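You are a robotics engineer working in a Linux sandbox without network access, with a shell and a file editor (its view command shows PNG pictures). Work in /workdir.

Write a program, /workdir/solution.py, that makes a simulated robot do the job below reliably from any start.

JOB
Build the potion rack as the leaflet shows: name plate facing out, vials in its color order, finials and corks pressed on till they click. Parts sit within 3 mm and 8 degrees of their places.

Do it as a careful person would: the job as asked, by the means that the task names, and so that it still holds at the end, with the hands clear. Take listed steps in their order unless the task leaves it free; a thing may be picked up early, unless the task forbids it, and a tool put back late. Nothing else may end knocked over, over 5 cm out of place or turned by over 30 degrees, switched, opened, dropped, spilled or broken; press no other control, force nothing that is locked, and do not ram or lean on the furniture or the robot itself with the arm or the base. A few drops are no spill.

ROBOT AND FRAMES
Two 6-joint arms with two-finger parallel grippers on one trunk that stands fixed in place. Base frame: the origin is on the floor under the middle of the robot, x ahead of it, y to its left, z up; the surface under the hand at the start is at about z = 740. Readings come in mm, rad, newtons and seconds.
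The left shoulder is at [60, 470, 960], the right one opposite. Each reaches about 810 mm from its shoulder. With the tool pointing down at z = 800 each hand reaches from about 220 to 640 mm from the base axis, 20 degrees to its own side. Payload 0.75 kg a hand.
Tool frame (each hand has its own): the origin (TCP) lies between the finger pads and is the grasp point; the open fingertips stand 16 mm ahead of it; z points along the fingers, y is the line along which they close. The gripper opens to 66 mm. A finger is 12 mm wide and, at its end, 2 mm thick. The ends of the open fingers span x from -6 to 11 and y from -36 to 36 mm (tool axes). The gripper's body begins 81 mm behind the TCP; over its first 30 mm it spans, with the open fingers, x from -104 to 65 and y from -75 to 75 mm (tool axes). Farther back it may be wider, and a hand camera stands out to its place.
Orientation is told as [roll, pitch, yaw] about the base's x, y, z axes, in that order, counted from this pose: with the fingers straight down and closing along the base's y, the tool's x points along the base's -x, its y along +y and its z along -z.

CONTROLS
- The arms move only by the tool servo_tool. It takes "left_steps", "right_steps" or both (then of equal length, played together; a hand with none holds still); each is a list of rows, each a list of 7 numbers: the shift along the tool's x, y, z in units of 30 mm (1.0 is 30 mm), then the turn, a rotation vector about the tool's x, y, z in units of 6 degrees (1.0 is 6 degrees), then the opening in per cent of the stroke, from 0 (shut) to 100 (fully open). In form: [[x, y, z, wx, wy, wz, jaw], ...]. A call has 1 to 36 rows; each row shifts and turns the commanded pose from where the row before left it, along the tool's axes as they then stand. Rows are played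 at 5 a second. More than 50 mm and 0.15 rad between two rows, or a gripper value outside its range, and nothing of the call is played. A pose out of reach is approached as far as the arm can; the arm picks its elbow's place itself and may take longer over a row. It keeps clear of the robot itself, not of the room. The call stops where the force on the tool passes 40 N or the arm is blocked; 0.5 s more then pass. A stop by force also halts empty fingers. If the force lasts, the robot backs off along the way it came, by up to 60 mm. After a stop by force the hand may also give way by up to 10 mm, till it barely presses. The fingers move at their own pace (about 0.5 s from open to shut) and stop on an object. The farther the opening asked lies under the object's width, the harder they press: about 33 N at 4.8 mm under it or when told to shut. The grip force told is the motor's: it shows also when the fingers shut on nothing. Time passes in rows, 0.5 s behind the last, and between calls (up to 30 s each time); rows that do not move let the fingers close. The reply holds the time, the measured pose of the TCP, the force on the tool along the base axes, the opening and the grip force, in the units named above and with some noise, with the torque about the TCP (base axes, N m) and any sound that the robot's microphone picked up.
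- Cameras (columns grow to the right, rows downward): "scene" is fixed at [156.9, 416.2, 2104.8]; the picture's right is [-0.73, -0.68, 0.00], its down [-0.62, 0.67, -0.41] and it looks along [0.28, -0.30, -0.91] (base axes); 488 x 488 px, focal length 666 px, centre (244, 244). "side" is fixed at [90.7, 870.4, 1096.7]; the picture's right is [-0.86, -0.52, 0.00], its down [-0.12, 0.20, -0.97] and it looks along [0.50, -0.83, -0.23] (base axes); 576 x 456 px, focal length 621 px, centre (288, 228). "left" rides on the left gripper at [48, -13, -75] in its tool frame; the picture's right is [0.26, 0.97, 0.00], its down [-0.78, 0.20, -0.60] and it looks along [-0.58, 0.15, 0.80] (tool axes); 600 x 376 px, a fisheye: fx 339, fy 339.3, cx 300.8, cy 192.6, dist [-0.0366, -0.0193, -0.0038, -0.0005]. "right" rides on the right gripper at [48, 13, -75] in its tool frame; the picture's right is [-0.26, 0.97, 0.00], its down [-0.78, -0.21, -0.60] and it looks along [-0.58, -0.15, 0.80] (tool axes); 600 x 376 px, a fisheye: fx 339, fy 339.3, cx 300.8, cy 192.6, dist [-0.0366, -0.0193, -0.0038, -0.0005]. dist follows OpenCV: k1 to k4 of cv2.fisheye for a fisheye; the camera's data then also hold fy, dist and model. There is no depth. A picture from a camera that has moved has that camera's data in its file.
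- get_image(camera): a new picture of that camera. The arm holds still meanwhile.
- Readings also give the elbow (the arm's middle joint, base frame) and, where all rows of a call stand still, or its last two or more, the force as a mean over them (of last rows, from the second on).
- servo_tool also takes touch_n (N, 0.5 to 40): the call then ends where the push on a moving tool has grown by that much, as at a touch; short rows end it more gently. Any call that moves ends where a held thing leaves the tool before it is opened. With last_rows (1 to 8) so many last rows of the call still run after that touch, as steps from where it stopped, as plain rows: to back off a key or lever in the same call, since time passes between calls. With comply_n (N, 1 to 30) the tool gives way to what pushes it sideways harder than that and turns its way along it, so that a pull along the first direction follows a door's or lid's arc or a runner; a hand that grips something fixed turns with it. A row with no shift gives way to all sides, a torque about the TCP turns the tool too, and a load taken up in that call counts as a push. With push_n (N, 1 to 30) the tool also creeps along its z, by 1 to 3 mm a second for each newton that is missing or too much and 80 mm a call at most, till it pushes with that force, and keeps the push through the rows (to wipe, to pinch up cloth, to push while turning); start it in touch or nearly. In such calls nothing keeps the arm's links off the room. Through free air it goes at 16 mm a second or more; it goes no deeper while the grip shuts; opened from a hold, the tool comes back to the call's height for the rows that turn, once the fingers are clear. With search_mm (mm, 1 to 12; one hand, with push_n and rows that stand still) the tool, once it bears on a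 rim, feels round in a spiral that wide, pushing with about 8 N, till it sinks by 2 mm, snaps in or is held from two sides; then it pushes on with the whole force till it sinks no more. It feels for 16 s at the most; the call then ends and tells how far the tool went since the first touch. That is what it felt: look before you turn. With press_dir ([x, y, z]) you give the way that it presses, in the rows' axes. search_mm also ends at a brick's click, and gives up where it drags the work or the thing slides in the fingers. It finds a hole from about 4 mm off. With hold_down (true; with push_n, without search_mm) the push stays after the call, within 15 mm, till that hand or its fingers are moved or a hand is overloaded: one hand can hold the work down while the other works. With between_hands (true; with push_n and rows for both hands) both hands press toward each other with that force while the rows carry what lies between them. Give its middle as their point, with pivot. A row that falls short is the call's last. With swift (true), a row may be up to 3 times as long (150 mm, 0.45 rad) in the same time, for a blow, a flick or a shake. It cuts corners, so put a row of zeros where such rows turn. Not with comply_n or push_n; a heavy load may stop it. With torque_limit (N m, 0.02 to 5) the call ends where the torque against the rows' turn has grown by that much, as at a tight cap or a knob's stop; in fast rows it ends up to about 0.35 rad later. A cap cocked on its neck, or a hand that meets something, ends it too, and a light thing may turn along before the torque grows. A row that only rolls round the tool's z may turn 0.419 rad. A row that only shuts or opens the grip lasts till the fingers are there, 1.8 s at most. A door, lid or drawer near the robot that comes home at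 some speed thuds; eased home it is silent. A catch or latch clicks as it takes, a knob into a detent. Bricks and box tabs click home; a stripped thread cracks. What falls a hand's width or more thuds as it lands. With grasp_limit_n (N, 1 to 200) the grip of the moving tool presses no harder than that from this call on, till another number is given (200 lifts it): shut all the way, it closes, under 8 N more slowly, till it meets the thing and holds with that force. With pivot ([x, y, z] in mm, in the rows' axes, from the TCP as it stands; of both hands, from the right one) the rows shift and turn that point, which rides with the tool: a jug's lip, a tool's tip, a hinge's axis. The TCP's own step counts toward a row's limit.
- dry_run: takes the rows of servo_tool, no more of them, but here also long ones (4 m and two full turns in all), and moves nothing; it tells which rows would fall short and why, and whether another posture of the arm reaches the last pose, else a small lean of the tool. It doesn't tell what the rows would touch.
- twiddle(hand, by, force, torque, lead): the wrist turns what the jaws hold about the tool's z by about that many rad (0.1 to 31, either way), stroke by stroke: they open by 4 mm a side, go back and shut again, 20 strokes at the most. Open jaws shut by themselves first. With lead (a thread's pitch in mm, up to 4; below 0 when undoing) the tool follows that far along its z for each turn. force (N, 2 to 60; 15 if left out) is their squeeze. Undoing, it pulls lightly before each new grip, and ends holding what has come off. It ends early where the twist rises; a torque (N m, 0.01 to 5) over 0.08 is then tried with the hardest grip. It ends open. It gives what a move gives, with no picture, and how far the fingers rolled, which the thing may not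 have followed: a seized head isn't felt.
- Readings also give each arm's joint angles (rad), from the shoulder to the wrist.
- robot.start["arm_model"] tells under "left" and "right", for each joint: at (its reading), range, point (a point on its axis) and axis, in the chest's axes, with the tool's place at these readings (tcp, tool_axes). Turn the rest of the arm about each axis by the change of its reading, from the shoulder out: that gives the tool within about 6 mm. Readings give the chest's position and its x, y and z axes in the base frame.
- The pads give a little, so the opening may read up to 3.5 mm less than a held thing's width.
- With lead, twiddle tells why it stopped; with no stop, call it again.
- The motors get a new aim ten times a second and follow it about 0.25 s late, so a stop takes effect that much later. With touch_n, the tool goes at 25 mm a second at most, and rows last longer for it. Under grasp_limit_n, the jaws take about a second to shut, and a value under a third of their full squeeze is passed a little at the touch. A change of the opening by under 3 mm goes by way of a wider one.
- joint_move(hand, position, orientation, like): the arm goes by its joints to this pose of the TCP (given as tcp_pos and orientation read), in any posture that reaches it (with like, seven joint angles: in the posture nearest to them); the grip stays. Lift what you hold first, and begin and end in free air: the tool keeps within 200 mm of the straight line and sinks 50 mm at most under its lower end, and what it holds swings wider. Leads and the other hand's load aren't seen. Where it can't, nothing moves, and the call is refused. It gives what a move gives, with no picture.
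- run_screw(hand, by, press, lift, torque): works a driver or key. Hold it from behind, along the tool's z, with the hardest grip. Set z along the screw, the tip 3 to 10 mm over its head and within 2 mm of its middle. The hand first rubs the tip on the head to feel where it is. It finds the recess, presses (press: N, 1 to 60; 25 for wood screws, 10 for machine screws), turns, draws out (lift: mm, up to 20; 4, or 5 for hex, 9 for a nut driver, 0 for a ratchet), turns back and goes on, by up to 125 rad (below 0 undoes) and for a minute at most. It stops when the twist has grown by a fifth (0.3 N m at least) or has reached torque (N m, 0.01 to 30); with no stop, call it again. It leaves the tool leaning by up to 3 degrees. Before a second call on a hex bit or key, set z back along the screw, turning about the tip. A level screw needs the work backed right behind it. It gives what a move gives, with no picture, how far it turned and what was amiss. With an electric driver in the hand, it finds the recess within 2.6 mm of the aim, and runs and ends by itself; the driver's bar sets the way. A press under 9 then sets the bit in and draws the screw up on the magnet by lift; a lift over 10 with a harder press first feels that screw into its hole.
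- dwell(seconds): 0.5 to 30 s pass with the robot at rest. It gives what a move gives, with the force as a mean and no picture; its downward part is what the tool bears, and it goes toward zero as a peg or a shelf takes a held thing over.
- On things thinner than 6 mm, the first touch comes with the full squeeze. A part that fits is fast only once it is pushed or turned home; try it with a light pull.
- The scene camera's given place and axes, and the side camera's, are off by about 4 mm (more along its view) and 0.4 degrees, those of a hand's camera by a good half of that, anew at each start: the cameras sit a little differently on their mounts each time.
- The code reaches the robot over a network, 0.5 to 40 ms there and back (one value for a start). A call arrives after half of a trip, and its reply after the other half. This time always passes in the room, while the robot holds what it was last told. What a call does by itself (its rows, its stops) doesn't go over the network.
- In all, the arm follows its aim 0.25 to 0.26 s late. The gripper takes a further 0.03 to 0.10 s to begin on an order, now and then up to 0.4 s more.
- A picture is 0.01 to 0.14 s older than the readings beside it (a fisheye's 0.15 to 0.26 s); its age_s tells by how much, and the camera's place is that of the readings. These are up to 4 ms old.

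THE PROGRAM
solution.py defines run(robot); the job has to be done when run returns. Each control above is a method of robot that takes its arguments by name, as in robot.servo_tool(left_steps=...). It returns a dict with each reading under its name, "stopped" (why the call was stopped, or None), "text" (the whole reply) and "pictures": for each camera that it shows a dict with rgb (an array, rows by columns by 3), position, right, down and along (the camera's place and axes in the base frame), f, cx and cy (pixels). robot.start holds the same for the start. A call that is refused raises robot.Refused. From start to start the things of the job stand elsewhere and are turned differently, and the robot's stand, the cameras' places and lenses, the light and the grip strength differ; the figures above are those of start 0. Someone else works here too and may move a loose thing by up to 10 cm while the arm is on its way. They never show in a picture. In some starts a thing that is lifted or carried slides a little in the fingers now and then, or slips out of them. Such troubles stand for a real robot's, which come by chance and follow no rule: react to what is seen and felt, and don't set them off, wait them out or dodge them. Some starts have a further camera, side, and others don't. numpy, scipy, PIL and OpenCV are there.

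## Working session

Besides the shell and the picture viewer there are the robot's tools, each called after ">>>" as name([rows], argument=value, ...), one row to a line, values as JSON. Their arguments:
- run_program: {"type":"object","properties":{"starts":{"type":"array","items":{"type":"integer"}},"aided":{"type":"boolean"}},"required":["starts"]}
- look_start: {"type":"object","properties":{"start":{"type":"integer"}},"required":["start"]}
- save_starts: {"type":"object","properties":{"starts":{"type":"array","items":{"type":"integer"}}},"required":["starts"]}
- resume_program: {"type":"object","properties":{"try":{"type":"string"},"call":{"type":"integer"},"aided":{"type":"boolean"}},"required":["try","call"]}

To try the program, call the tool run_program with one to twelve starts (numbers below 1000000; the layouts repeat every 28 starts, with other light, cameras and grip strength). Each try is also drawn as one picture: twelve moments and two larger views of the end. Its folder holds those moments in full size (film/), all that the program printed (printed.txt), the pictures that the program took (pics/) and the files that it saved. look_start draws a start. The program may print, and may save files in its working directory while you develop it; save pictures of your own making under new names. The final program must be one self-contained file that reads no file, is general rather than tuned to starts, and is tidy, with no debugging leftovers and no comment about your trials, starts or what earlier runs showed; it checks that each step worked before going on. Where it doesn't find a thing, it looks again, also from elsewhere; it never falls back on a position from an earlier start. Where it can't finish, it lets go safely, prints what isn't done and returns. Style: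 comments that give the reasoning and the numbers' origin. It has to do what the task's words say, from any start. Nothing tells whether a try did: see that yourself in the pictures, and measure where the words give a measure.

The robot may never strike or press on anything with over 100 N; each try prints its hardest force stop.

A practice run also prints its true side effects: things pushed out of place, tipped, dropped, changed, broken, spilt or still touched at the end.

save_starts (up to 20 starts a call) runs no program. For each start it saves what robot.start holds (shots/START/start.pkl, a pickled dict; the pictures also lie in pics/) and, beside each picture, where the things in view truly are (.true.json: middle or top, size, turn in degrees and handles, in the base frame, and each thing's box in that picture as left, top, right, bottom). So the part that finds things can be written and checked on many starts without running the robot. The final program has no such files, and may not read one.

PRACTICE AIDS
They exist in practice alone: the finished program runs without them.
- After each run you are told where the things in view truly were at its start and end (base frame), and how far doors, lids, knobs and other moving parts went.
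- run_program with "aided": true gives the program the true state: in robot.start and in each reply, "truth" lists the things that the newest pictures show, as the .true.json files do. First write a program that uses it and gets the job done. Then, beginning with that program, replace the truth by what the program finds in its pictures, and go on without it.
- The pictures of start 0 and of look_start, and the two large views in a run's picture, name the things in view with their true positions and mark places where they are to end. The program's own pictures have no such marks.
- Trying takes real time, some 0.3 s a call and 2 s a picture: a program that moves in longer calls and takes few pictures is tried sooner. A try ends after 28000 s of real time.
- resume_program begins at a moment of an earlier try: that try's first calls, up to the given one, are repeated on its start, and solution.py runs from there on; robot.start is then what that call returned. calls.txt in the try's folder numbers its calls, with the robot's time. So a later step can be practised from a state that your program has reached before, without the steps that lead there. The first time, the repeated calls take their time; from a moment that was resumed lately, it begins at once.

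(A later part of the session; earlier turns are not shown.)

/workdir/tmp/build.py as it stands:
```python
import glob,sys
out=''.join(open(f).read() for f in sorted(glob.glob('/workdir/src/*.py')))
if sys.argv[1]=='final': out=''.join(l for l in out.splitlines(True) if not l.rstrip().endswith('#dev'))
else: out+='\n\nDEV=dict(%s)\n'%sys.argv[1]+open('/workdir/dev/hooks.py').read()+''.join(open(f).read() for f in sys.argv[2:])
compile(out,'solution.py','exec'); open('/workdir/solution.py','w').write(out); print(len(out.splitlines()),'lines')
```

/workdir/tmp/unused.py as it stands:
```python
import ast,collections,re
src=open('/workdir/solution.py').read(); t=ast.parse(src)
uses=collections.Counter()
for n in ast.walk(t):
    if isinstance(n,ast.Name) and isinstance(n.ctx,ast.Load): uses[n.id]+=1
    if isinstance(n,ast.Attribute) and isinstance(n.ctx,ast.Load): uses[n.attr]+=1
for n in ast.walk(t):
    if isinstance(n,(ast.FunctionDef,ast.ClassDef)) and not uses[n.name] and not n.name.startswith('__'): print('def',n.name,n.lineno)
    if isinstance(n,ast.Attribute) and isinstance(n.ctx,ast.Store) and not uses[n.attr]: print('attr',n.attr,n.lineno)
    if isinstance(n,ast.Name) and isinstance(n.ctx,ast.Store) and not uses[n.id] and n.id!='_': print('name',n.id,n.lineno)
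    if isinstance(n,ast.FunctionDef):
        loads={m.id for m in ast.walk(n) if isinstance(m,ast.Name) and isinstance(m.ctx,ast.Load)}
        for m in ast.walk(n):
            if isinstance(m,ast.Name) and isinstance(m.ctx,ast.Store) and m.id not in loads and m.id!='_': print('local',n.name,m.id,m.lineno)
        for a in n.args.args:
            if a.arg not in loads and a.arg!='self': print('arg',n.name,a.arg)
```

View /workdir/runs/028_start160/film.png

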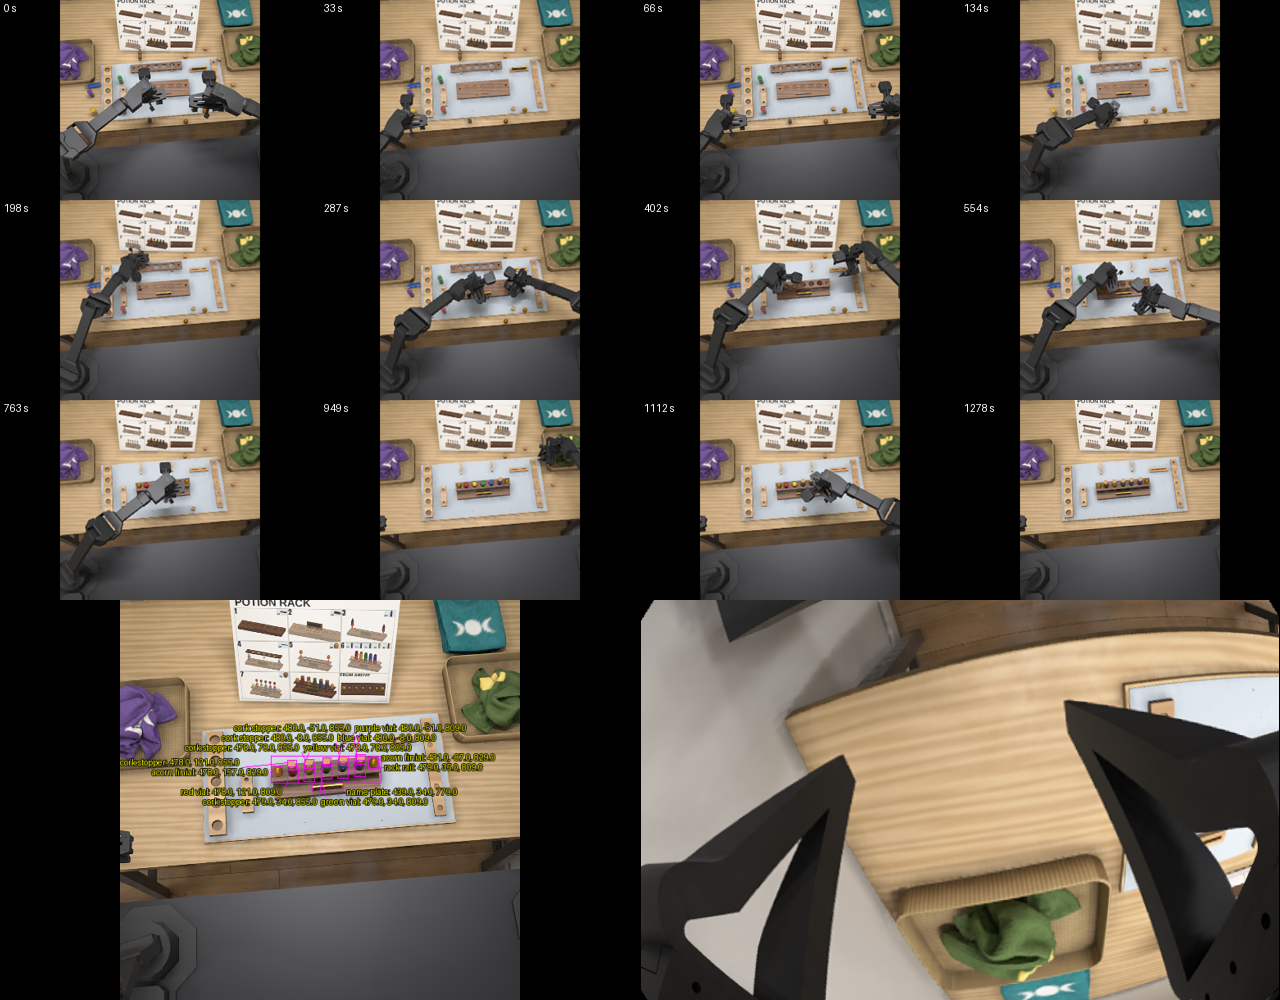

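```bash
cd /workdir && cat src/70_job.py
```

```text
# ---------------------------------------------------------------------------------------------
# The job
# ---------------------------------------------------------------------------------------------

# A hole that a part has to find, or a tenon that it has to get onto: the part is then `height` over
# its place. `tip` is the point of the part that goes in, `roll` a tilt that keeps its other end clear,
# and `lean` how it leans into the hole (degrees along x and y; with a chamfer it needs none).
Gate = collections.namedtuple('Gate', 'height lean tip roll', defaults=((0, 0), (0, 0, 0), 0))
# A part in its place on the rack. `within` is how near it is brought to a gate before it is let
# down (mm and degrees), `clicks` that it snaps on.
Seat = collections.namedtuple('Seat', 'part gates within clicks', defaults=((0.6, 0.6, 2, 1.5, 1.5, 20), False))
STEPS = {
    'name plate': [Seat(PLATE.at(pose((SLOT_X, 0, BASE_Z - 7.5))), [Gate(7.5, (9, 5))], (1.2, 1.2, 2, 2, 2, 0.7))],
    'posts': [Seat(POST.at(pose((0, y, BASE_Z - 11))), [Gate(11)]) for y in POST_Y],
    'rail': [Seat(RAIL.at(pose((0, 0, 806))), [Gate(18, tip=(0, y, 0), roll=-2.2 * DEG) for y in POST_Y],
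                  (0.6, 0.6, 1.5, 0.5, 2, 0.7))],
    'finials': [Seat(FINIAL.at(pose((0, y, 814))), [Gate(10)], clicks=True) for y in POST_Y],
    **{f'{name} vial': [Seat(vial.at(pose((0, y, BASE_Z - 3))), [Gate(48, (5, 5)), Gate(3)])]
       for (name, vial), y in zip(VIALS.items(), SEAT_Y)},
    'corks': [Seat(STOPPER.at(pose((0, y, 844))), [Gate(10)], clicks=True) for y in SEAT_Y]}
HOVER = 4.0         # over a gate: trimming the pose makes the hand jump by up to 2 mm


def nearest(part, T):
    """Of the poses that are as good as T for this part, the one nearest to its present pose."""
    return pose(T[:3, 3], turn_onto(part.axis, T[:3, 2]) @ part.T[:3, :3]) if part.kind in ROUND else T


def still_holds(arm):
    """The plate, the thinnest part, keeps the opening at 3.9 mm."""
    return arm.opening > 2


def confirm(cell, part, view):
    """The part's pose from close by. Whatever the view shows to be gone from its place is lost."""
    for other in [t for t in cell.loose if t.kind in ROUND and norm(t.centre - part.centre) < 160]:
        if cell.missing(other, [view]):
            cell.lose(other)
            raise Setback(f'the {other.kind} is no longer where it was')
    # The survey is good to 0.7 mm, but what lies may have rolled since.
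    covs = [spread((mm, mm, 0.2), (0, 0, (part.kind not in ROUND) * mm / 2 * DEG)) if abs(part.axis[2]) > 0.999
            else spread((mm, mm, 0.7), (1 + mm) * DEG) for mm in (0.7, 2.5)]
    fit = careful_fit([view], [(part, cov) for cov in covs], cell.things(part), part.centre, 1.8)
    note('confirm', part.kind, fit=fit)    #dev
    # A cork on its pine holder shows no edge at all; its colour has vouched for it.
    if (fit.count and fit.share < 0.15) if part.kind in ROUND else fit.share < 0.3:
        cell.lose(part)
        raise Setback(f'the {part.kind} is no longer where it was')
    return fit.moved[0]


def pick(cell, leg):
    arm, way = leg.arm, holds(leg.part.kind)
    # From 55 mm back along the fingers the camera sees the part best; by the trunk it has to do from above.
    back = leg.pick @ pose((0, 0, -55))
    back = back if cell.route(arm, back, FULL_OPENING) else shifted(leg.pick, 30 * UP)
    cell.move(arm, back, way.opening, descend=False)
    view = cell.look(arm)
    if not view.inside(view.project(leg.part.centre), 25) and cell.vantage(arm.other, foot(leg.part), np.eye(3)):
        view = cell.look(arm.other)
    part = confirm(cell, leg.part, view)
    T = part.T @ inverse(leg.part.T) @ leg.pick
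    cell.move(arm, T)
    for mm in (1.5, 2.5):       # far out, the joints' jumps are too long for the finer aim
        arm.settle(T, PAD, (mm, mm, mm, 3, 3, 3), tries=3)
    note('at', difference(arm.tool(), T))    #dev
    if norm(apply(arm.tool(), PAD) - apply(T, PAD)) > 5:
        raise Setback(f"the hand doesn't get to the {part.kind}")
    G = inverse(arm.tool()) @ part.T
    arm.grip(0)
    # The fingers centre the part between them, and line it up with the pads.
    G = shifted(G, (0, -(G @ inverse(part.T) @ T)[1, 3], 0))
    G = motion(np.r_[0, 0, 0, rot_vector(turn_onto(G[:3, 2], G[:3, 2] * (1, 0, 1)))], PAD) @ G
    arm.load, arm.leg = part.at(G), leg
    cell.loose.remove(leg.part)
    note('gripped', arm.opening)    #dev
    if abs(arm.opening + 1.7 - way.width) > max(3, 0.16 * way.width):       # the pads give by 1.7 mm
        cell.lose(let_go(cell, arm))
        raise Setback(f'the {part.kind} was not caught')


def foot(part):
    """Points round the lower end of a part, where it is to go in."""
    shell = part.shapes[0].shell(8)
    shell = apply(part.T, shell[np.argsort(apply(part.T, shell)[:, 2])[:max(len(shell) // 3, 20)]])
    return shell[::len(shell) // 16]


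def measure(cell, arm, need=0.4, half_hidden=False):
    """Correct where the load is, by pictures from both hands, till that is good to `need` mm.

    It may slide and pivot between the pads at any time, but across them it stays as it was.
    Of a half hidden load the pictures tell little, so the last measure counts for more."""
    own = cell.look(arm)
    own.own = own.own[:1]
    tool, held = arm.tool(), arm.held
    axes, points, views = np.kron(np.eye(2), tool[:3, :3]), foot(held), []
    covs = [axes @ spread((slide, 0.5, slide), np.array([0.8, pivot, 0.8]) * DEG) @ axes.T
            for slide, pivot in ([(0.5, 4), (2.5, 4)] if half_hidden else [(2.5, 4), (6, 10)])]
    info = np.linalg.inv(covs[0][:3, :3])
    # From the hand that holds it, a vial is seen so steeply that its glass mirrors more than it shows.
    for view in [own] * (held.kind not in VIALS) + [None, None]:
        if view is None:
            doubt = np.linalg.inv(info)
            if np.diag(doubt).max() < need ** 2 or not cell.vantage(arm.other, points, doubt) and views:
                break
            view = cell.look(arm.other).moved(tool @ inverse(arm.tool()))       # as before the hand crept on
        if view.sure and view.inside(view.project(points)).mean() > 0.5:
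            views.append(view)
            info = info + sight_info(points.mean(0) - view.eye)
    scenery = [*cell.things(), hand(round(arm.opening)).at(tool)]
    guesses = [(held, cov) for cov in covs]
    if slack(held) and not half_hidden:
        guesses.append((held.at(shifted(held.T, -slack(held) * held.axis)), covs[1]))
    fit = views and careful_fit(views, guesses, scenery, apply(tool, PAD), 1.1)
    if fit and held.kind in ('cork', 'post'):       # one that lay may have had its ends mixed up
        turns = [motion(np.r_[0, 0, 0, a * DEG * tool[:3, 1]], held.centre) for a in range(90, 271, 45)]
        other = max((Fit(views, [held.at(M @ held.T)], scenery, held.centre, covs[1]) for M in turns), key=Fit.worth)
        fit = other if other.share > 0.5 and other.worth() > 1.6 * fit.worth() + 2 else fit
    note('measure', held.kind, len(views), fit=fit)    #dev
    if not fit or fit.share < 0.3:
        raise Setback(f"the {held.kind} can't be seen in the hand")
    arm.load = arm.load.at(inverse(tool) @ fit.moved[0].T)


def tool_for(arm, T, over=0.0):
    """The tool's pose that has the load so far over the pose T."""
    return shifted(nearest(arm.held, T), over * UP) @ inverse(arm.load.T)


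def lowest(part):
    return apply(part.T, part.shapes[0].shell(8))[:, 2].min()


def over(part, gate, place):
    """Where the part's tip is from the gate's mouth; of a part that leans in, the lowest edge counts."""
    tip = apply(part.T, gate.tip)
    if any(gate.lean):
        tip[2] = lowest(part)
    return tip - apply(place, gate.tip) - gate.height * UP


def through(at, depth=1.5):
    """Whether a tip at this offset from a gate is in it. The rail sways on its posts, by up to 8 mm."""
    return at[2] < -depth and norm(at[:2]) < min(4 - at[2], 12)


def enter(arm, gate, place, within, sense):
    """Get the load through a gate; tells whether it went in.

    The holes leave about half a millimetre, less than the arm can aim. So a part without a chamfer
    leans, touches down short of the hole and slides on: its leading edge dips in and is caught by
    the far side.
    """
    tip = apply(arm.load.T, gate.tip)
    sweep, slant = arm.slopes(tip)[:3, :2].T
    slant, sense = slant / slant[2], sense * np.sign(sweep[0])
    way, short = sense * unit(sweep), 2.5 * any(gate.lean)
    turn = np.cross(UP, way * (*gate.lean, 0)) * DEG + (gate.roll, 0, 0)
    start = motion(np.r_[-short * way, turn], apply(place, gate.tip)) @ place
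    T = shifted(start, HOVER * slant - over(arm.load.at(start), gate, place)[2] * UP) @ inverse(arm.load.T)
    lifted = shifted(arm.tool(), max(1 - over(arm.held, gate, place)[2], 0) * UP)
    arm.follow(arm.line(lifted) + arm.line(T, lifted), speed=8)
    arm.settle(T, tip, np.multiply(within, 1.5 if short else 1), slant, tries=8)
    note('hover', difference(arm.tool() @ pose(tip), T @ pose(tip)))    #dev

    def sunk():
        return through(over(arm.held, gate, place), 2)

    # The arm presses with 0.8 N for each mm down, and 0.3 N for each mm aside.
    down = over(arm.held, gate, place)[2] + 3
    if short:
        for aside in (10, 17, 24):
            arm.feel(tip, [(0, down, 4)] * (aside == 10) + [(sense * aside, down, 4), (sense * aside, down, 1)])
            note('slid', over(arm.held, gate, place), arm.reply[arm.side + '_ft_force'])    #dev
            down = 3
            if over(arm.held, gate, place) @ way > -0.3 or sunk():
                break
        aside = 3 * sense * (over(arm.held, gate, place) @ way < 2)
        arm.feel(tip, [(aside, 3, 1), (0.7 * aside, 6, 3)])
    else:
        arm.feel(tip, [(0, down + 1.5, 4), (0, down + 1.5, 1)])
        if not sunk():      # on the chamfer, held by friction
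            note('stuck', over(arm.held, gate, place), arm.reply[arm.side + '_ft_force'])    #dev
            arm.feel(tip, [(8, 4, 2), (-8, 4, 3), (0, 5, 2)])
    note('dip', over(arm.held, gate, place), arm.reply[arm.side + '_ft_force'], sunk())    #dev
    return sunk()


def push_home(arm, seat, place):
    """Upright, down to the seat, and on till it clicks if it is to.
    A part that leans keeps its low edge against the wall meanwhile, so that its high edge clears."""
    held, tip = arm.held, arm.load.T[:3, 3]
    aside = np.clip(held.axis / (2 * DEG), -1, 1) * (1.5, 1.5, 0) * any(seat.gates[0].lean)
    T = tool_for(arm, shifted(place, aside / 2 * (len(seat.gates) == 1)))       # a second gate is met in the middle
    above = np.r_[place[:2, 3], max(held.T[2, 3], place[2, 3] + 1)] + aside
    poses = [shifted(arm.tool(), above - held.T[:3, 3]), tool_for(arm, pose(above - UP, place[:3, :3])), T]
    # A long way down begins with 14 mm, to try: if the part is caught after all, that presses with 11 N.
    trial = shifted(T, (above[2] - place[2, 3] - 14) * UP)
    for leg in [poses] if above[2] < place[2, 3] + 22 else [[*poses[:2], trial], [T]]:
        arm.follow([q for a, b in itertools.pairwise([arm.tool(), *leg]) for q in arm.line(b, a)], speed=5)
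        note('down', difference(arm.tool() @ pose(tip), leg[-1] @ pose(tip)), arm.reply[arm.side + '_ft_force'])    #dev
        if arm.tool()[2, 3] > leg[-1][2, 3] + 9 and leg[-1] is trial:
            return
    for force in (3, 7, 12, 18) if seat.clicks else (3,):
        if not arm.snapped and -5 < arm.held.T[2, 3] - place[2, 3] < 14:
            arm.press(T, tip, force)
            note('press', force, difference(arm.tool() @ pose(tip), T @ pose(tip)), arm.reply[arm.side + '_ft_force'])    #dev


def sits(part, place, mm, degrees):
    miss = difference(part.T, nearest(part, place))
    return norm(miss[:3]) < mm and norm(miss[3:]) < degrees * DEG


def entered(cell, part, seat):
    """Whether the part has gone into its seat, if not all the way."""
    place, first = cell.rack.placed(seat.part).T, seat.gates[0].height
    offsets = [over(part, gate, place) for gate in seat.gates if gate.height == first]
    return sits(part, place, first + 5, 15) and all(map(through, offsets))


def insert(cell, arm, seat):
    """From over the seat: measure, go through the next gate and push home, till the load sits.
    A part that clicks is pressed only once in one hold: if that fails, the hold is at fault."""
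    def vial_within(height):
        return seat.part.kind in VIALS and arm.held.T[2, 3] < seat.part.T[2, 3] + height

    for attempt in range(4 + 4 * len(seat.gates)):
        measure(cell, arm, half_hidden=attempt > 0 and vial_within(6))
        place = nearest(arm.held, cell.rack.placed(seat.part).T)
        ahead = [gate for gate in seat.gates if not through(over(arm.held, gate, place))]
        note('is', difference(arm.held.T, place), 'rack', difference(cell.rack.T, np.eye(4)))    #dev
        if not ahead and not seat.clicks and arm.held.T[2, 3] < place[2, 3] + 1.3:
            return
        if attempt > 3 and vial_within(6):      # let go, it drops in or can be taken anew
            return
        T = tool_for(arm, place)
        if reserve(arm.joints(T)) < -0.1 or room(T[None], arm.opening, cell.things(), 5) < -1.5:
            raise Setback(f'the {seat.part.kind} has slipped too far in the fingers')
        # Slides go the way that pushes the rack back to where it was, and every other one the other way.
        sense = (-1) ** attempt * (1 if cell.rack.T[0, 3] < 0 else -1)
        cell.rack.pushed()
        if not ahead or enter(arm, ahead[0], place, seat.within, sense) and ahead[0].tip == ahead[-1].tip:
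            push_home(arm, seat, place)
            arm.relax()
            if seat.clicks or vial_within(1.7):     # on the rim of its dimple, a vial stops 3 mm higher
                return
    raise Setback(f"the {seat.part.kind} doesn't go in")


def let_go(cell, arm):
    part, arm.load = arm.held, None
    cell.loose.append(part)
    arm.grip(holds(part.kind).opening)
    return part


def set_down(cell, arm, T, tool):
    """Leave the load at the pose T, with the tool at about that pose.
    A load that is held quite otherwise than planned is left as it hangs, and has to be found anew."""
    floor, sure = lowest(arm.load.at(T)), True

    def as_planned():
        return (tool @ arm.load.T)[:3, 2] @ T[:3, 2] > np.cos(45 * DEG)

    def aim(height):
        if as_planned():
            return tool_for(arm, T, height)
        return shifted(tool, (floor + height - lowest(arm.load.at(tool @ arm.load.T))) * UP)

    cell.move(arm, tool, descend=False)
    cell.move(arm, aim(2 * HOVER + slack(arm.load)))
    try:
        measure(cell, arm, need=2.0)
    except Setback:         # the hold is known to 2 or 3 mm without it, unless something is amiss
        sure = False
    note('is', difference(arm.held.T, nearest(arm.held, T)), as_planned())    #dev
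    arm.follow(arm.line(aim(HOVER)), speed=6)
    arm.follow(arm.line(aim(-1.5)), speed=4)
    arm.relax()
    note('set', difference(arm.tool(), aim(0)), arm.reply[arm.side + '_ft_force'])    #dev
    # However high the hand has stopped, the part ends on the ground.
    sure, drop = sure and as_planned(), arm.held.T[2, 3] - (aim(0) @ arm.load.T)[2, 3]
    arm.load = arm.load.at(inverse(arm.tool()) @ shifted(arm.held.T, -drop * UP))
    part = let_go(cell, arm)
    cell.rise(arm)
    if not sure:
        cell.lose(part)
        raise Setback(f"the {part.kind} wasn't held as planned")


def inspect(cell, seat):
    """The seat's part as the hands see it after letting go; if they don't, they look from elsewhere."""
    for again in (0, 1):
        views = cell.look_round(cell.rack.placed(seat.part).centre) if again else [cell.look(a) for a in cell.arms]
        part = cell.rack.placed(seat.part)
        others = [t for t in cell.things() if t.kind != part.kind or norm(t.centre - part.centre) > 15]
        hands = [t for arm in cell.arms for t in arm.things] * (not again)
        if part.kind in VIALS and views:        # in a vial on its head the potion stands 20 mm higher
            hunt, inverted = Hunt(part, views, others + hands), part.at(part.T @ pose(2 * part.middle, rot_y(np.pi)))
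            note('  ends', *hunt.agreement(part), *hunt.agreement(inverted))    #dev
            part = inverted if hunt.agreement(inverted)[0] > hunt.agreement(part)[0] + 0.1 else part
        cov = spread((0.7, 0.7, 2), 0.7 / part.radius) * (1 + 8 * again)
        fit = Fit(views, [part], others + hands, part.centre, cov) if views else None
        note('left', part.kind, 'rack', difference(cell.rack.T, np.eye(4)), fit=fit)    #dev
        if fit and fit.share > 0.3 + 0.2 * again:
            return fit.moved[0]
    return None


def carry(cell, leg):
    """One leg: take a part, and put it in its seat or down on the way there."""
    arm, seat, place = leg.arm, leg.site.seat, leg.site.part.T
    pick(cell, leg)
    if not seat:
        set_down(cell, arm, place, leg.put)
        return
    if not entered(cell, arm.held, seat):
        cell.move(arm, shifted(leg.put, seat.gates[0].height * UP), descend=False)
        cell.move(arm, tool_for(arm, place, seat.gates[0].height + 3 * HOVER + slack(arm.load)))
        arm.sounds.append('nothing yet')
    insert(cell, arm, seat)
    part = let_go(cell, arm)
    cell.rise(arm)
    cell.rack.pushed()
    seen = inspect(cell, seat)
    if not seen:
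        cell.lose(part)
        raise Setback(f"the {part.kind} isn't seen in its place")
    cell.loose.remove(part)
    # Pictures of a part in the rack are good to 1 mm and 3 degrees, and show it up to 1 mm low.
    home = arm.snapped if seat.clicks else seen.T[2, 3] < place[2, 3] + 1.2
    if not home or not sits(seen, cell.rack.placed(seat.part).T, 3.5, 7):
        cell.loose.append(seen)
        raise Setback(f"the {part.kind} isn't home yet")
    cell.rack.built.append(seat.part)


def put_aside(cell, leg):
    """Set the load down on a free spot that suits its hold, or else where it was taken."""
    sites = [site for lying in (False, True) if leg.part.kind in ROUND
             for site in stopovers(cell, leg.part, cell.things(), lying) if np.isfinite(site.costs[leg.hold])]
    sites.sort(key=lambda site: site.costs[leg.hold])
    for T, tool in [(site.part.T, site.tools[leg.hold]) for site in sites[:2]] + [(leg.part.T, leg.pick)]:
        if leg.arm.load and still_holds(leg.arm):
            with contextlib.suppress(Setback):
                set_down(cell, leg.arm, T, tool)


def free_hands(cell):
    """Get both hands empty and up. What has entered its seat is left there: it may be wedged, and
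    would then take the whole rack along."""
    for arm in cell.arms:
        if arm.load and not (arm.leg.site.seat and entered(cell, arm.held, arm.leg.site.seat)):
            put_aside(cell, arm.leg)
        if arm.load:
            slipped = not still_holds(arm)
            part = let_go(cell, arm)
            if slipped:
                cell.lose(part)
        cell.rise(arm)


def recover(cell):
    free_hands(cell)
    for part in list(cell.lost):
        if part in cell.lost and part not in ROUND_PARTS:       # these have never been seen
            cell.search(part.centre)


def next_leg(cell, seats):
    kind = seats[0].part.kind
    if not any(part.kind == kind for part in cell.loose):
        cell.survey()
    parts = [part for part in cell.loose if part.kind == kind]
    if not parts:
        raise Setback(f"the {kind} can't be found")
    for part, seat in itertools.product(parts, seats):
        if entered(cell, part, seat):       # it only needs pressing home
            parts, seats = [part], [seat]
    coming = [seat.part for left in undone(cell).values() for seat in left]
    leg = rescue(cell, coming) or plan(cell, parts, seats)
    if not leg:
        for part in parts:      # it may not lie as it seemed to
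            cell.lose(part)
        raise Setback(f'no way to bring the {kind} to its place')
    return leg


def undone(cell):
    """The steps that have empty seats, with these, in the leaflet's order."""
    steps = ((name, [seat for seat in seats if seat.part not in cell.rack.built]) for name, seats in STEPS.items())
    return {name: seats for name, seats in steps if seats}


def review(cell):
    """Look at the finished rack from three sides. A part that is clearly gone from it is lost."""
    rack = cell.rack
    views = cell.look_round(apply(rack.T, (0, 0, 830)))
    for part in list(rack.built):
        rack.built.remove(part)
        if part.kind in ROUND: note('review', part.kind, *Hunt(part, views, cell.things()).agreement(rack.placed(part)))    #dev
        if part.kind in ROUND and views and cell.missing(rack.placed(part), views):
            cell.lost.append(rack.placed(part))
        else:
            rack.built.append(part)
    if undone(cell):
        raise Setback('a part has come off the rack')


def build(cell):
    """One leg after another. The job is given up after seven setbacks with the same part."""
    setbacks, troubled = collections.Counter(), False
    for _ in range(100):        # a smooth job takes 16 to 24 legs
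        name, seats = next(iter(undone(cell).items()), ('last look', []))
        leg = None
        try:
            if troubled:
                recover(cell)
            if not seats:
                return review(cell)
            troubled, leg = False, next_leg(cell, seats)
            carry(cell, leg)
        except Setback as setback:
            print(f'{name}: {setback}')
            trouble(setback)    #dev
            troubled = True
            cell.shunned += [leg.pick, leg.put] if leg else []
            setbacks[name, len(seats)] += 1
            if setbacks[name, len(seats)] >= 7:
                return


def run(robot):
    cell = Cell(robot)
    try:
        cell.locate()
        cell.survey()
        build(cell)
        free_hands(cell)
        for arm in cell.arms:
            cell.park(arm)
    except Setback as setback:
        print(setback)
    print('Not done: ' + ', '.join(undone(cell)) if undone(cell) else 'The rack is built.')
```

```bash
cd /workdir && cp -r src src_bak8 && python3 tmp/build.py final && awk 'length>120' solution.py | wc -l && python3 tmp/unused.py; grep -n -i -E 'truth|open\(|pickle|#dev|note\(|trouble\(|\bstart [0-9]|\brun [0-9]|trial|earlier' solution.py; python3 -c "import ast;ast.parse(open('/workdir/solution.py').read())"; cat src/00_head.py src/20_kit.py
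```

```text
2199 lines
0
def run 2188
arg edges eye
617:        trials = np.vstack([np.zeros(6), rng.standard_normal((int(60 * reach), 6)) @ root])
621:            index = np.clip(2 * (trials.astype(np.float32) @ slopes.T + reach) + 0.5, 0, soft.shape[1] - 1)
622:            total = trials + self.step
625:            best = trials[np.argsort(-score)[:30]]
628:            trials = np.vstack([best, best[rng.integers(0, 30, 600)] + noise])
629:        self.step = self.step + trials[0]
846:            trials, leans = centres[:, None] + noise[0], unit(axes[:, None] + noise[1] * 2.5 / length)
847:            trials[:2, :, 2], leans[:2] = TABLE_Z, np.array([[UP], [-UP]])
848:            scores = score(trials, leans)
850:            centres, axes, scores = trials[pick], leans[pick], scores[pick]
915:        trials = np.vstack([best, best[rng.integers(0, len(best), 500)] + steps])
916:        poses = pose(trials * (1, 1, 0), rot_z(wrap(2 * trials[:, 2]) / 2))
919:        best = trials[np.argsort(-score)[:20]]
945:        trials = best[rng.integers(0, len(best), 500)] + size * rng.standard_normal((500, 3)) * (30, 50, 8 * DEG)
946:        poses = [motion(np.r_[x, y, 0, 0, 0, yaw], LEAFLET.T[:3, 3]) @ LEAFLET.T for x, y, yaw in trials]
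953:        best = trials[np.argsort(-score)[:15]]
1049:        self.note(robot.start)
1062:    def note(self, reply):
1137:            arm.note(rested)
1193:                self.note(self.robot.servo_tool(**{self.side + '_steps': rows[first:first + 36]}))
1196:            self.other.note(self.reply)         # a resting arm creeps, by a few mm in all
1961:    trial = shifted(T, (above[2] - place[2, 3] - 14) * UP)
1962:    for leg in [poses] if above[2] < place[2, 3] + 22 else [[*poses[:2], trial], [T]]:
1964:        if arm.tool()[2, 3] > leg[-1][2, 3] + 9 and leg[-1] is trial:
"""Build the potion rack: name plate, posts, rail, finials, vials, corks.

All lengths are mm and all angles rad, unless a name or a comment says degrees.
"World" is the frame of the work board: its origin lies under the middle of the rack base's
row of holes, x points away from the robot, y to its left, and z is the height over the floor.
"""
import collections
import contextlib
import copy
import functools
import itertools
import re

import cv2
import numpy as np
from scipy.spatial.transform import Rotation

DEG = np.pi / 180
UP = np.array([0.0, 0.0, 1.0])


# ---------------------------------------------------------------------------------------------
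# Poses, as 4 x 4 matrices
# ---------------------------------------------------------------------------------------------

def norm(v):
    return np.linalg.norm(v, axis=-1)


def unit(v):
    v = np.asarray(v, float)
    return v / (norm(v)[..., None] + 1e-12)


def angle_between(a, b):
    return float(np.arccos(np.clip(unit(a) @ unit(b), -1, 1)))


def wrap(a):
    return (a + np.pi) % (2 * np.pi) - np.pi


def rot_about(axis, a):
    """The rotation about a coordinate axis; like the next few, it takes arrays of angles or poses too."""
    i, j, R = (axis + 1) % 3, (axis + 2) % 3, np.zeros((*np.shape(a), 3, 3))
    R[..., axis, axis], R[..., i, i], R[..., j, j] = 1, np.cos(a), np.cos(a)
    R[..., j, i], R[..., i, j] = np.sin(a), -np.sin(a)
    return R


rot_y, rot_z = functools.partial(rot_about, 1), functools.partial(rot_about, 2)


def rot(vector):
    return cv2.Rodrigues(np.array(vector, float))[0]


def rot_vector(R):
    return Rotation.from_matrix(R).as_rotvec()


def pose(position=(0, 0, 0), R=np.eye(3)):
    T = np.zeros((*np.broadcast_shapes(np.shape(position)[:-1], R.shape[:-2]), 4, 4))
    T[..., :3, :3], T[..., :3, 3], T[..., 3, 3] = R, position, 1
    return T


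def turned(R):
    return pose(R=R)


def inverse(T):
    return pose(-T[:3, :3].T @ T[:3, 3], T[:3, :3].T)


def apply(T, points):
    moved = np.asarray(points, float) @ T[..., :3, :3].swapaxes(-1, -2)
    return moved + (T[:3, 3] if T.ndim == 2 else T[..., None, :3, 3])


def shifted(T, by):
    return pose(T[..., :3, 3] + by, T[..., :3, :3])


def motion(step, pivot):
    """The rigid motion that turns by step[3:] about the pivot and then shifts by step[:3]."""
    R = rot(step[3:])
    return pose(pivot + step[:3] - R @ pivot, R)


def difference(A, B):
    """Shift and rotation vector that take pose B to pose A."""
    return np.r_[A[:3, 3] - B[:3, 3], rot_vector(A[:3, :3] @ B[:3, :3].T)]


def turn_onto(a, b):
    """The smallest rotation that takes direction a to direction b."""
    axis = np.cross(a, b)
    return rot(unit(axis if norm(axis) > 1e-9 else np.cross(a, (0.3, 0.9, 0.1))) * angle_between(a, b))


def spread(shift, turn):
    """Covariance of a pose from its standard deviations along and about x, y, z."""
    return np.diag(np.r_[np.broadcast_to(shift, 3), np.broadcast_to(turn, 3)] ** 2 + 1e-10)


# ---------------------------------------------------------------------------------------------
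# The kit and the work place. Sizes and colours are measured from pictures of them.
# ---------------------------------------------------------------------------------------------

MAT = Material((190, 203, 205), (185, 198, 200), (0.012, 0.011, 0.2))
TABLE = Material((195, 172, 128), (185, 163, 121), (0.026, 0.012, 0.2))
PINE = Material((208, 177, 129), (175, 147, 104), (0.035, 0.018, 0.3))
WALNUT = Material((150, 114, 82), (120, 91, 65), (0.045, 0.018, 0.3))
DARK_WOOD = Material((130, 95, 66), (81, 59, 40), (0.06, 0.02, 0.22))
CORK = Material((190, 152, 98), (145, 113, 71), (0.028, 0.014, 0.3))
BRASS = Material((190, 135, 25), (138, 98, 21), (0.18, 0.045, 0.2))
BLACK = Material((45, 45, 45), (36, 34, 31), (0.06, 0.04, 0.3))
INK = Material((85, 75, 60), (55, 48, 38), (0.06, 0.04, 0.3))
PAPER = Material((235, 235, 228), (215, 215, 207), (0.04, 0.02, 0.2))
CLUTTER = Material((130, 110, 80), (120, 103, 76), (0.2, 0.12, 0.5))        # whatever else there is
POTIONS = dict(red=Material((200, 55, 50), (128, 58, 52), (0.2, 0.08, 0.2)),
               yellow=Material((215, 185, 40), (160, 133, 44), (0.24, 0.045, 0.22)),
               green=Material((55, 155, 70), (60, 108, 59), (0.19, 0.1, 0.18)),
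               blue=Material((50, 98, 195), (58, 81, 124), (0.19, 0.07, 0.22)),
               purple=Material((130, 68, 175), (93, 63, 111), (0.2, 0.06, 0.2)))

TABLE_Z, MAT_Z, BASE_Z = 740.0, 751.0, 769.0
TABLE_EDGE = -204.0
SEAT_Y = 43.0 * np.array([2, 1, 0, -1, -2])     # the leaflet's order, red to purple, runs left to right
POST_Y = np.array([122.0, -122.0])
SLOT_X = -40.0


def bar(x, y, top, material, **cuts):
    return Thing('bar', [Block(x, y, (MAT_Z, top), material, **cuts)])


def basket(side):
    """A cloth basket beside the board, with round corners; the cloth is heaped over its rim."""
    def span(near, far):
        return sorted((side * near, side * far))
    body = [Block((63, 307), span(388, 651), (TABLE_Z, 786), CLUTTER),
            Block((92, 278), span(359, 651), (TABLE_Z, 786), CLUTTER),
            Block((90, 280), span(390, 620), (786, 820), CLUTTER, top=((130, 240), span(440, 570)))]
    corner = Lathe([(TABLE_Z, 29), (786, 29)], CLUTTER)
    return [Thing('basket', body)] + [Thing('basket', [corner], pose((x, side * 388, 0))) for x in (92, 278)]


TABLE_TOP = Thing('table', [Block((TABLE_EDGE, 600), (-650, 650), (705, TABLE_Z), TABLE, pitch=None)])
BOARD = Thing('board', [Block((-153, 163), (-329, 329), (TABLE_Z, MAT_Z - 1), PINE, pitch=None)])
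WORK_MAT = Thing('board', [Block((-150.3, 160.6), (-326.1, 326.1), (MAT_Z - 1, MAT_Z), MAT)])
HOLDERS = [bar((90.3, 150.3), (105.2, 114.8), 761, PINE), bar((90.3, 150.3), (-64.8, -55.2), 761, PINE),
           bar((78.3, 102.2), (-255, -155), 759, PINE),
           bar((-135, 145), (-305.3, -275.3), 758.7, PINE, holes=[(5 + 60 * i, -290.3, 7.7, 4) for i in range(-2, 3)]),
           bar((-140, 150), (268, 312), 767, PINE, holes=[(5 + 60 * i, 290, 14, 13) for i in range(-2, 3)]),
           bar((-85, 25), (195, 225), 764, PINE, holes=[(x, 210, 5.6, 10) for x in (5, -65)])]
FIXTURES = [TABLE_TOP, BOARD, WORK_MAT, *HOLDERS]
BASKETS = basket(1) + basket(-1)
# An A3 card that leans back by 30 degrees behind the board; the pose is where the search begins.
LEAFLET = Thing('leaflet', [Block((0, 2), (-210, 210), (0, 297), PAPER, pitch=6.0)],
                pose((220, 0, TABLE_Z + 1), rot_y(30 * DEG)))

BASE = bar((-53, 35), (-140, 140), BASE_Z, WALNUT, slots=[((SLOT_X - 2.9, SLOT_X + 2.9), (-40.5, 40.5))],
           holes=[(0, y, 13.7, 3) for y in SEAT_Y] + [(0, y, 5.2, 12) for y in POST_Y])
RAIL = Thing('rail', [Block((-22, 22), (-140, 140), (0, 8), WALNUT,
                            holes=[(0, y, 13.7, 8) for y in SEAT_Y] + [(0, y, 5.2, 8) for y in POST_Y])],
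             pose((120, 25, 761)))
PLAQUE = Block((-2.5, 2.5), (-40, 40), (0, 34), BRASS)
LABEL = Block((-2.7, -2.4), (-36, 36), (11, 31), INK, pitch=3.0)        # the name, on the face that looks out
PLATE = Thing('plate', [PLAQUE], pose((90, -205, 754)), looks=[PLAQUE, LABEL])
POST = Thing('post', [Lathe([(0, 3.5), (1.5, 4.6), (11, 4.6), (11, 9.8), (17.5, 9.8), (19, 7.6), (25, 9), (31.5, 9.6),
                             (35.5, 8.9), (39, 7.2), (40.5, 9.8), (48, 9.8), (48, 4.6), (64.5, 4.6), (66, 3.4)],
                            DARK_WOOD)])
FINIAL = Thing('finial', [Lathe([(0, 11), (13.5, 12), (21, 10), (27, 6.3), (30.2, 2.6), (31, 0.5)], BRASS)])
STOPPER = Thing('cork', [Lathe([(0, 4.8), (3, 6.3), (10, 6.5), (10, 10.4), (23, 10.5), (24, 9.6)], CORK)])
VIALS = {name: Thing(name, [Lathe([(0, 13), (72, 13), (77, 9.7), (88, 10.3)], MAT)],
                     looks=[Lathe([(2.5, 10.6), (66, 10.6)], potion)])
         for name, potion in POTIONS.items()}
ROUND_PARTS = [*VIALS.values(), *[FINIAL] * 2, *[POST] * 2, *[STOPPER] * 5]
ROUND = {part.kind: part for part in ROUND_PARTS}


def fingers(opening):
    """The two fingers in the tool's frame: wedges from the knuckles to 16 mm ahead of the TCP."""
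    def across(side, inner, outer):
        return sorted((side * (opening / 2 + inner), side * (opening / 2 + outer)))
    shapes = []
    for side in (-1, 1):
        shapes.append(Block((-24.3, 20.3), across(side, 6, 29.3), (-45, 16), BLACK,
                            top=((-1.8, 8.1), across(side, 0, 2.3)), pitch=1.0))
        shapes.append(Block((-29, 31), across(side, 4, 28), (-80, -41), BLACK, pitch=None))
    return Thing('fingers', shapes)


# The rest of the hand: its body, the camera (on one side or the other) and the block across from it.
HAND_BODY = [Block(x, y, z, BLACK, pitch=None) for x, y, z in (((-36, 28), (-75, 75), (-150, -81)),
                                                             ((28, 67), (-26, 26), (-112, -71)),
                                                             ((-104, -36), (-23, 23), (-152, -104)),
                                                             ((-38, 38), (-38, 38), (-230, -150)))]


LIMB = Thing('limb', [Lathe([(0, 42), (300, 42)], BLACK)])
# The trunk and the stand that bears the shoulders, in the base frame: dry_run refuses a hand in there.
TRUNK = Thing('trunk', [Block((-200, 100), (-350, 350), (0, 1300), BLACK, pitch=None),
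                        Block((-200, 176), (-600, 600), (0, 826), BLACK, pitch=None)])


@functools.cache
def hand(opening):
    return Thing('hand', [*fingers(opening).shapes, *HAND_BODY])


def ground(places, things):
    """The height of the board and the bars on it at these places (x, y), down to the floors of their holes."""
    height = np.full(places.shape[:-1], TABLE_Z)
    for thing in (t for t in things if t.kind in ('board', 'bar')):
        block, at = thing.shapes[0], (places[..., :2] - thing.T[:2, 3]) @ thing.T[:2, :2]
        height = np.where(((at > block.corners[0, :2]) & (at < block.corners[2, :2])).all(-1), block.z[1], height)
        for x, y, radius, depth in block.holes:
            height = height - depth * (norm(at - (x, y)) < radius)
    return height
```

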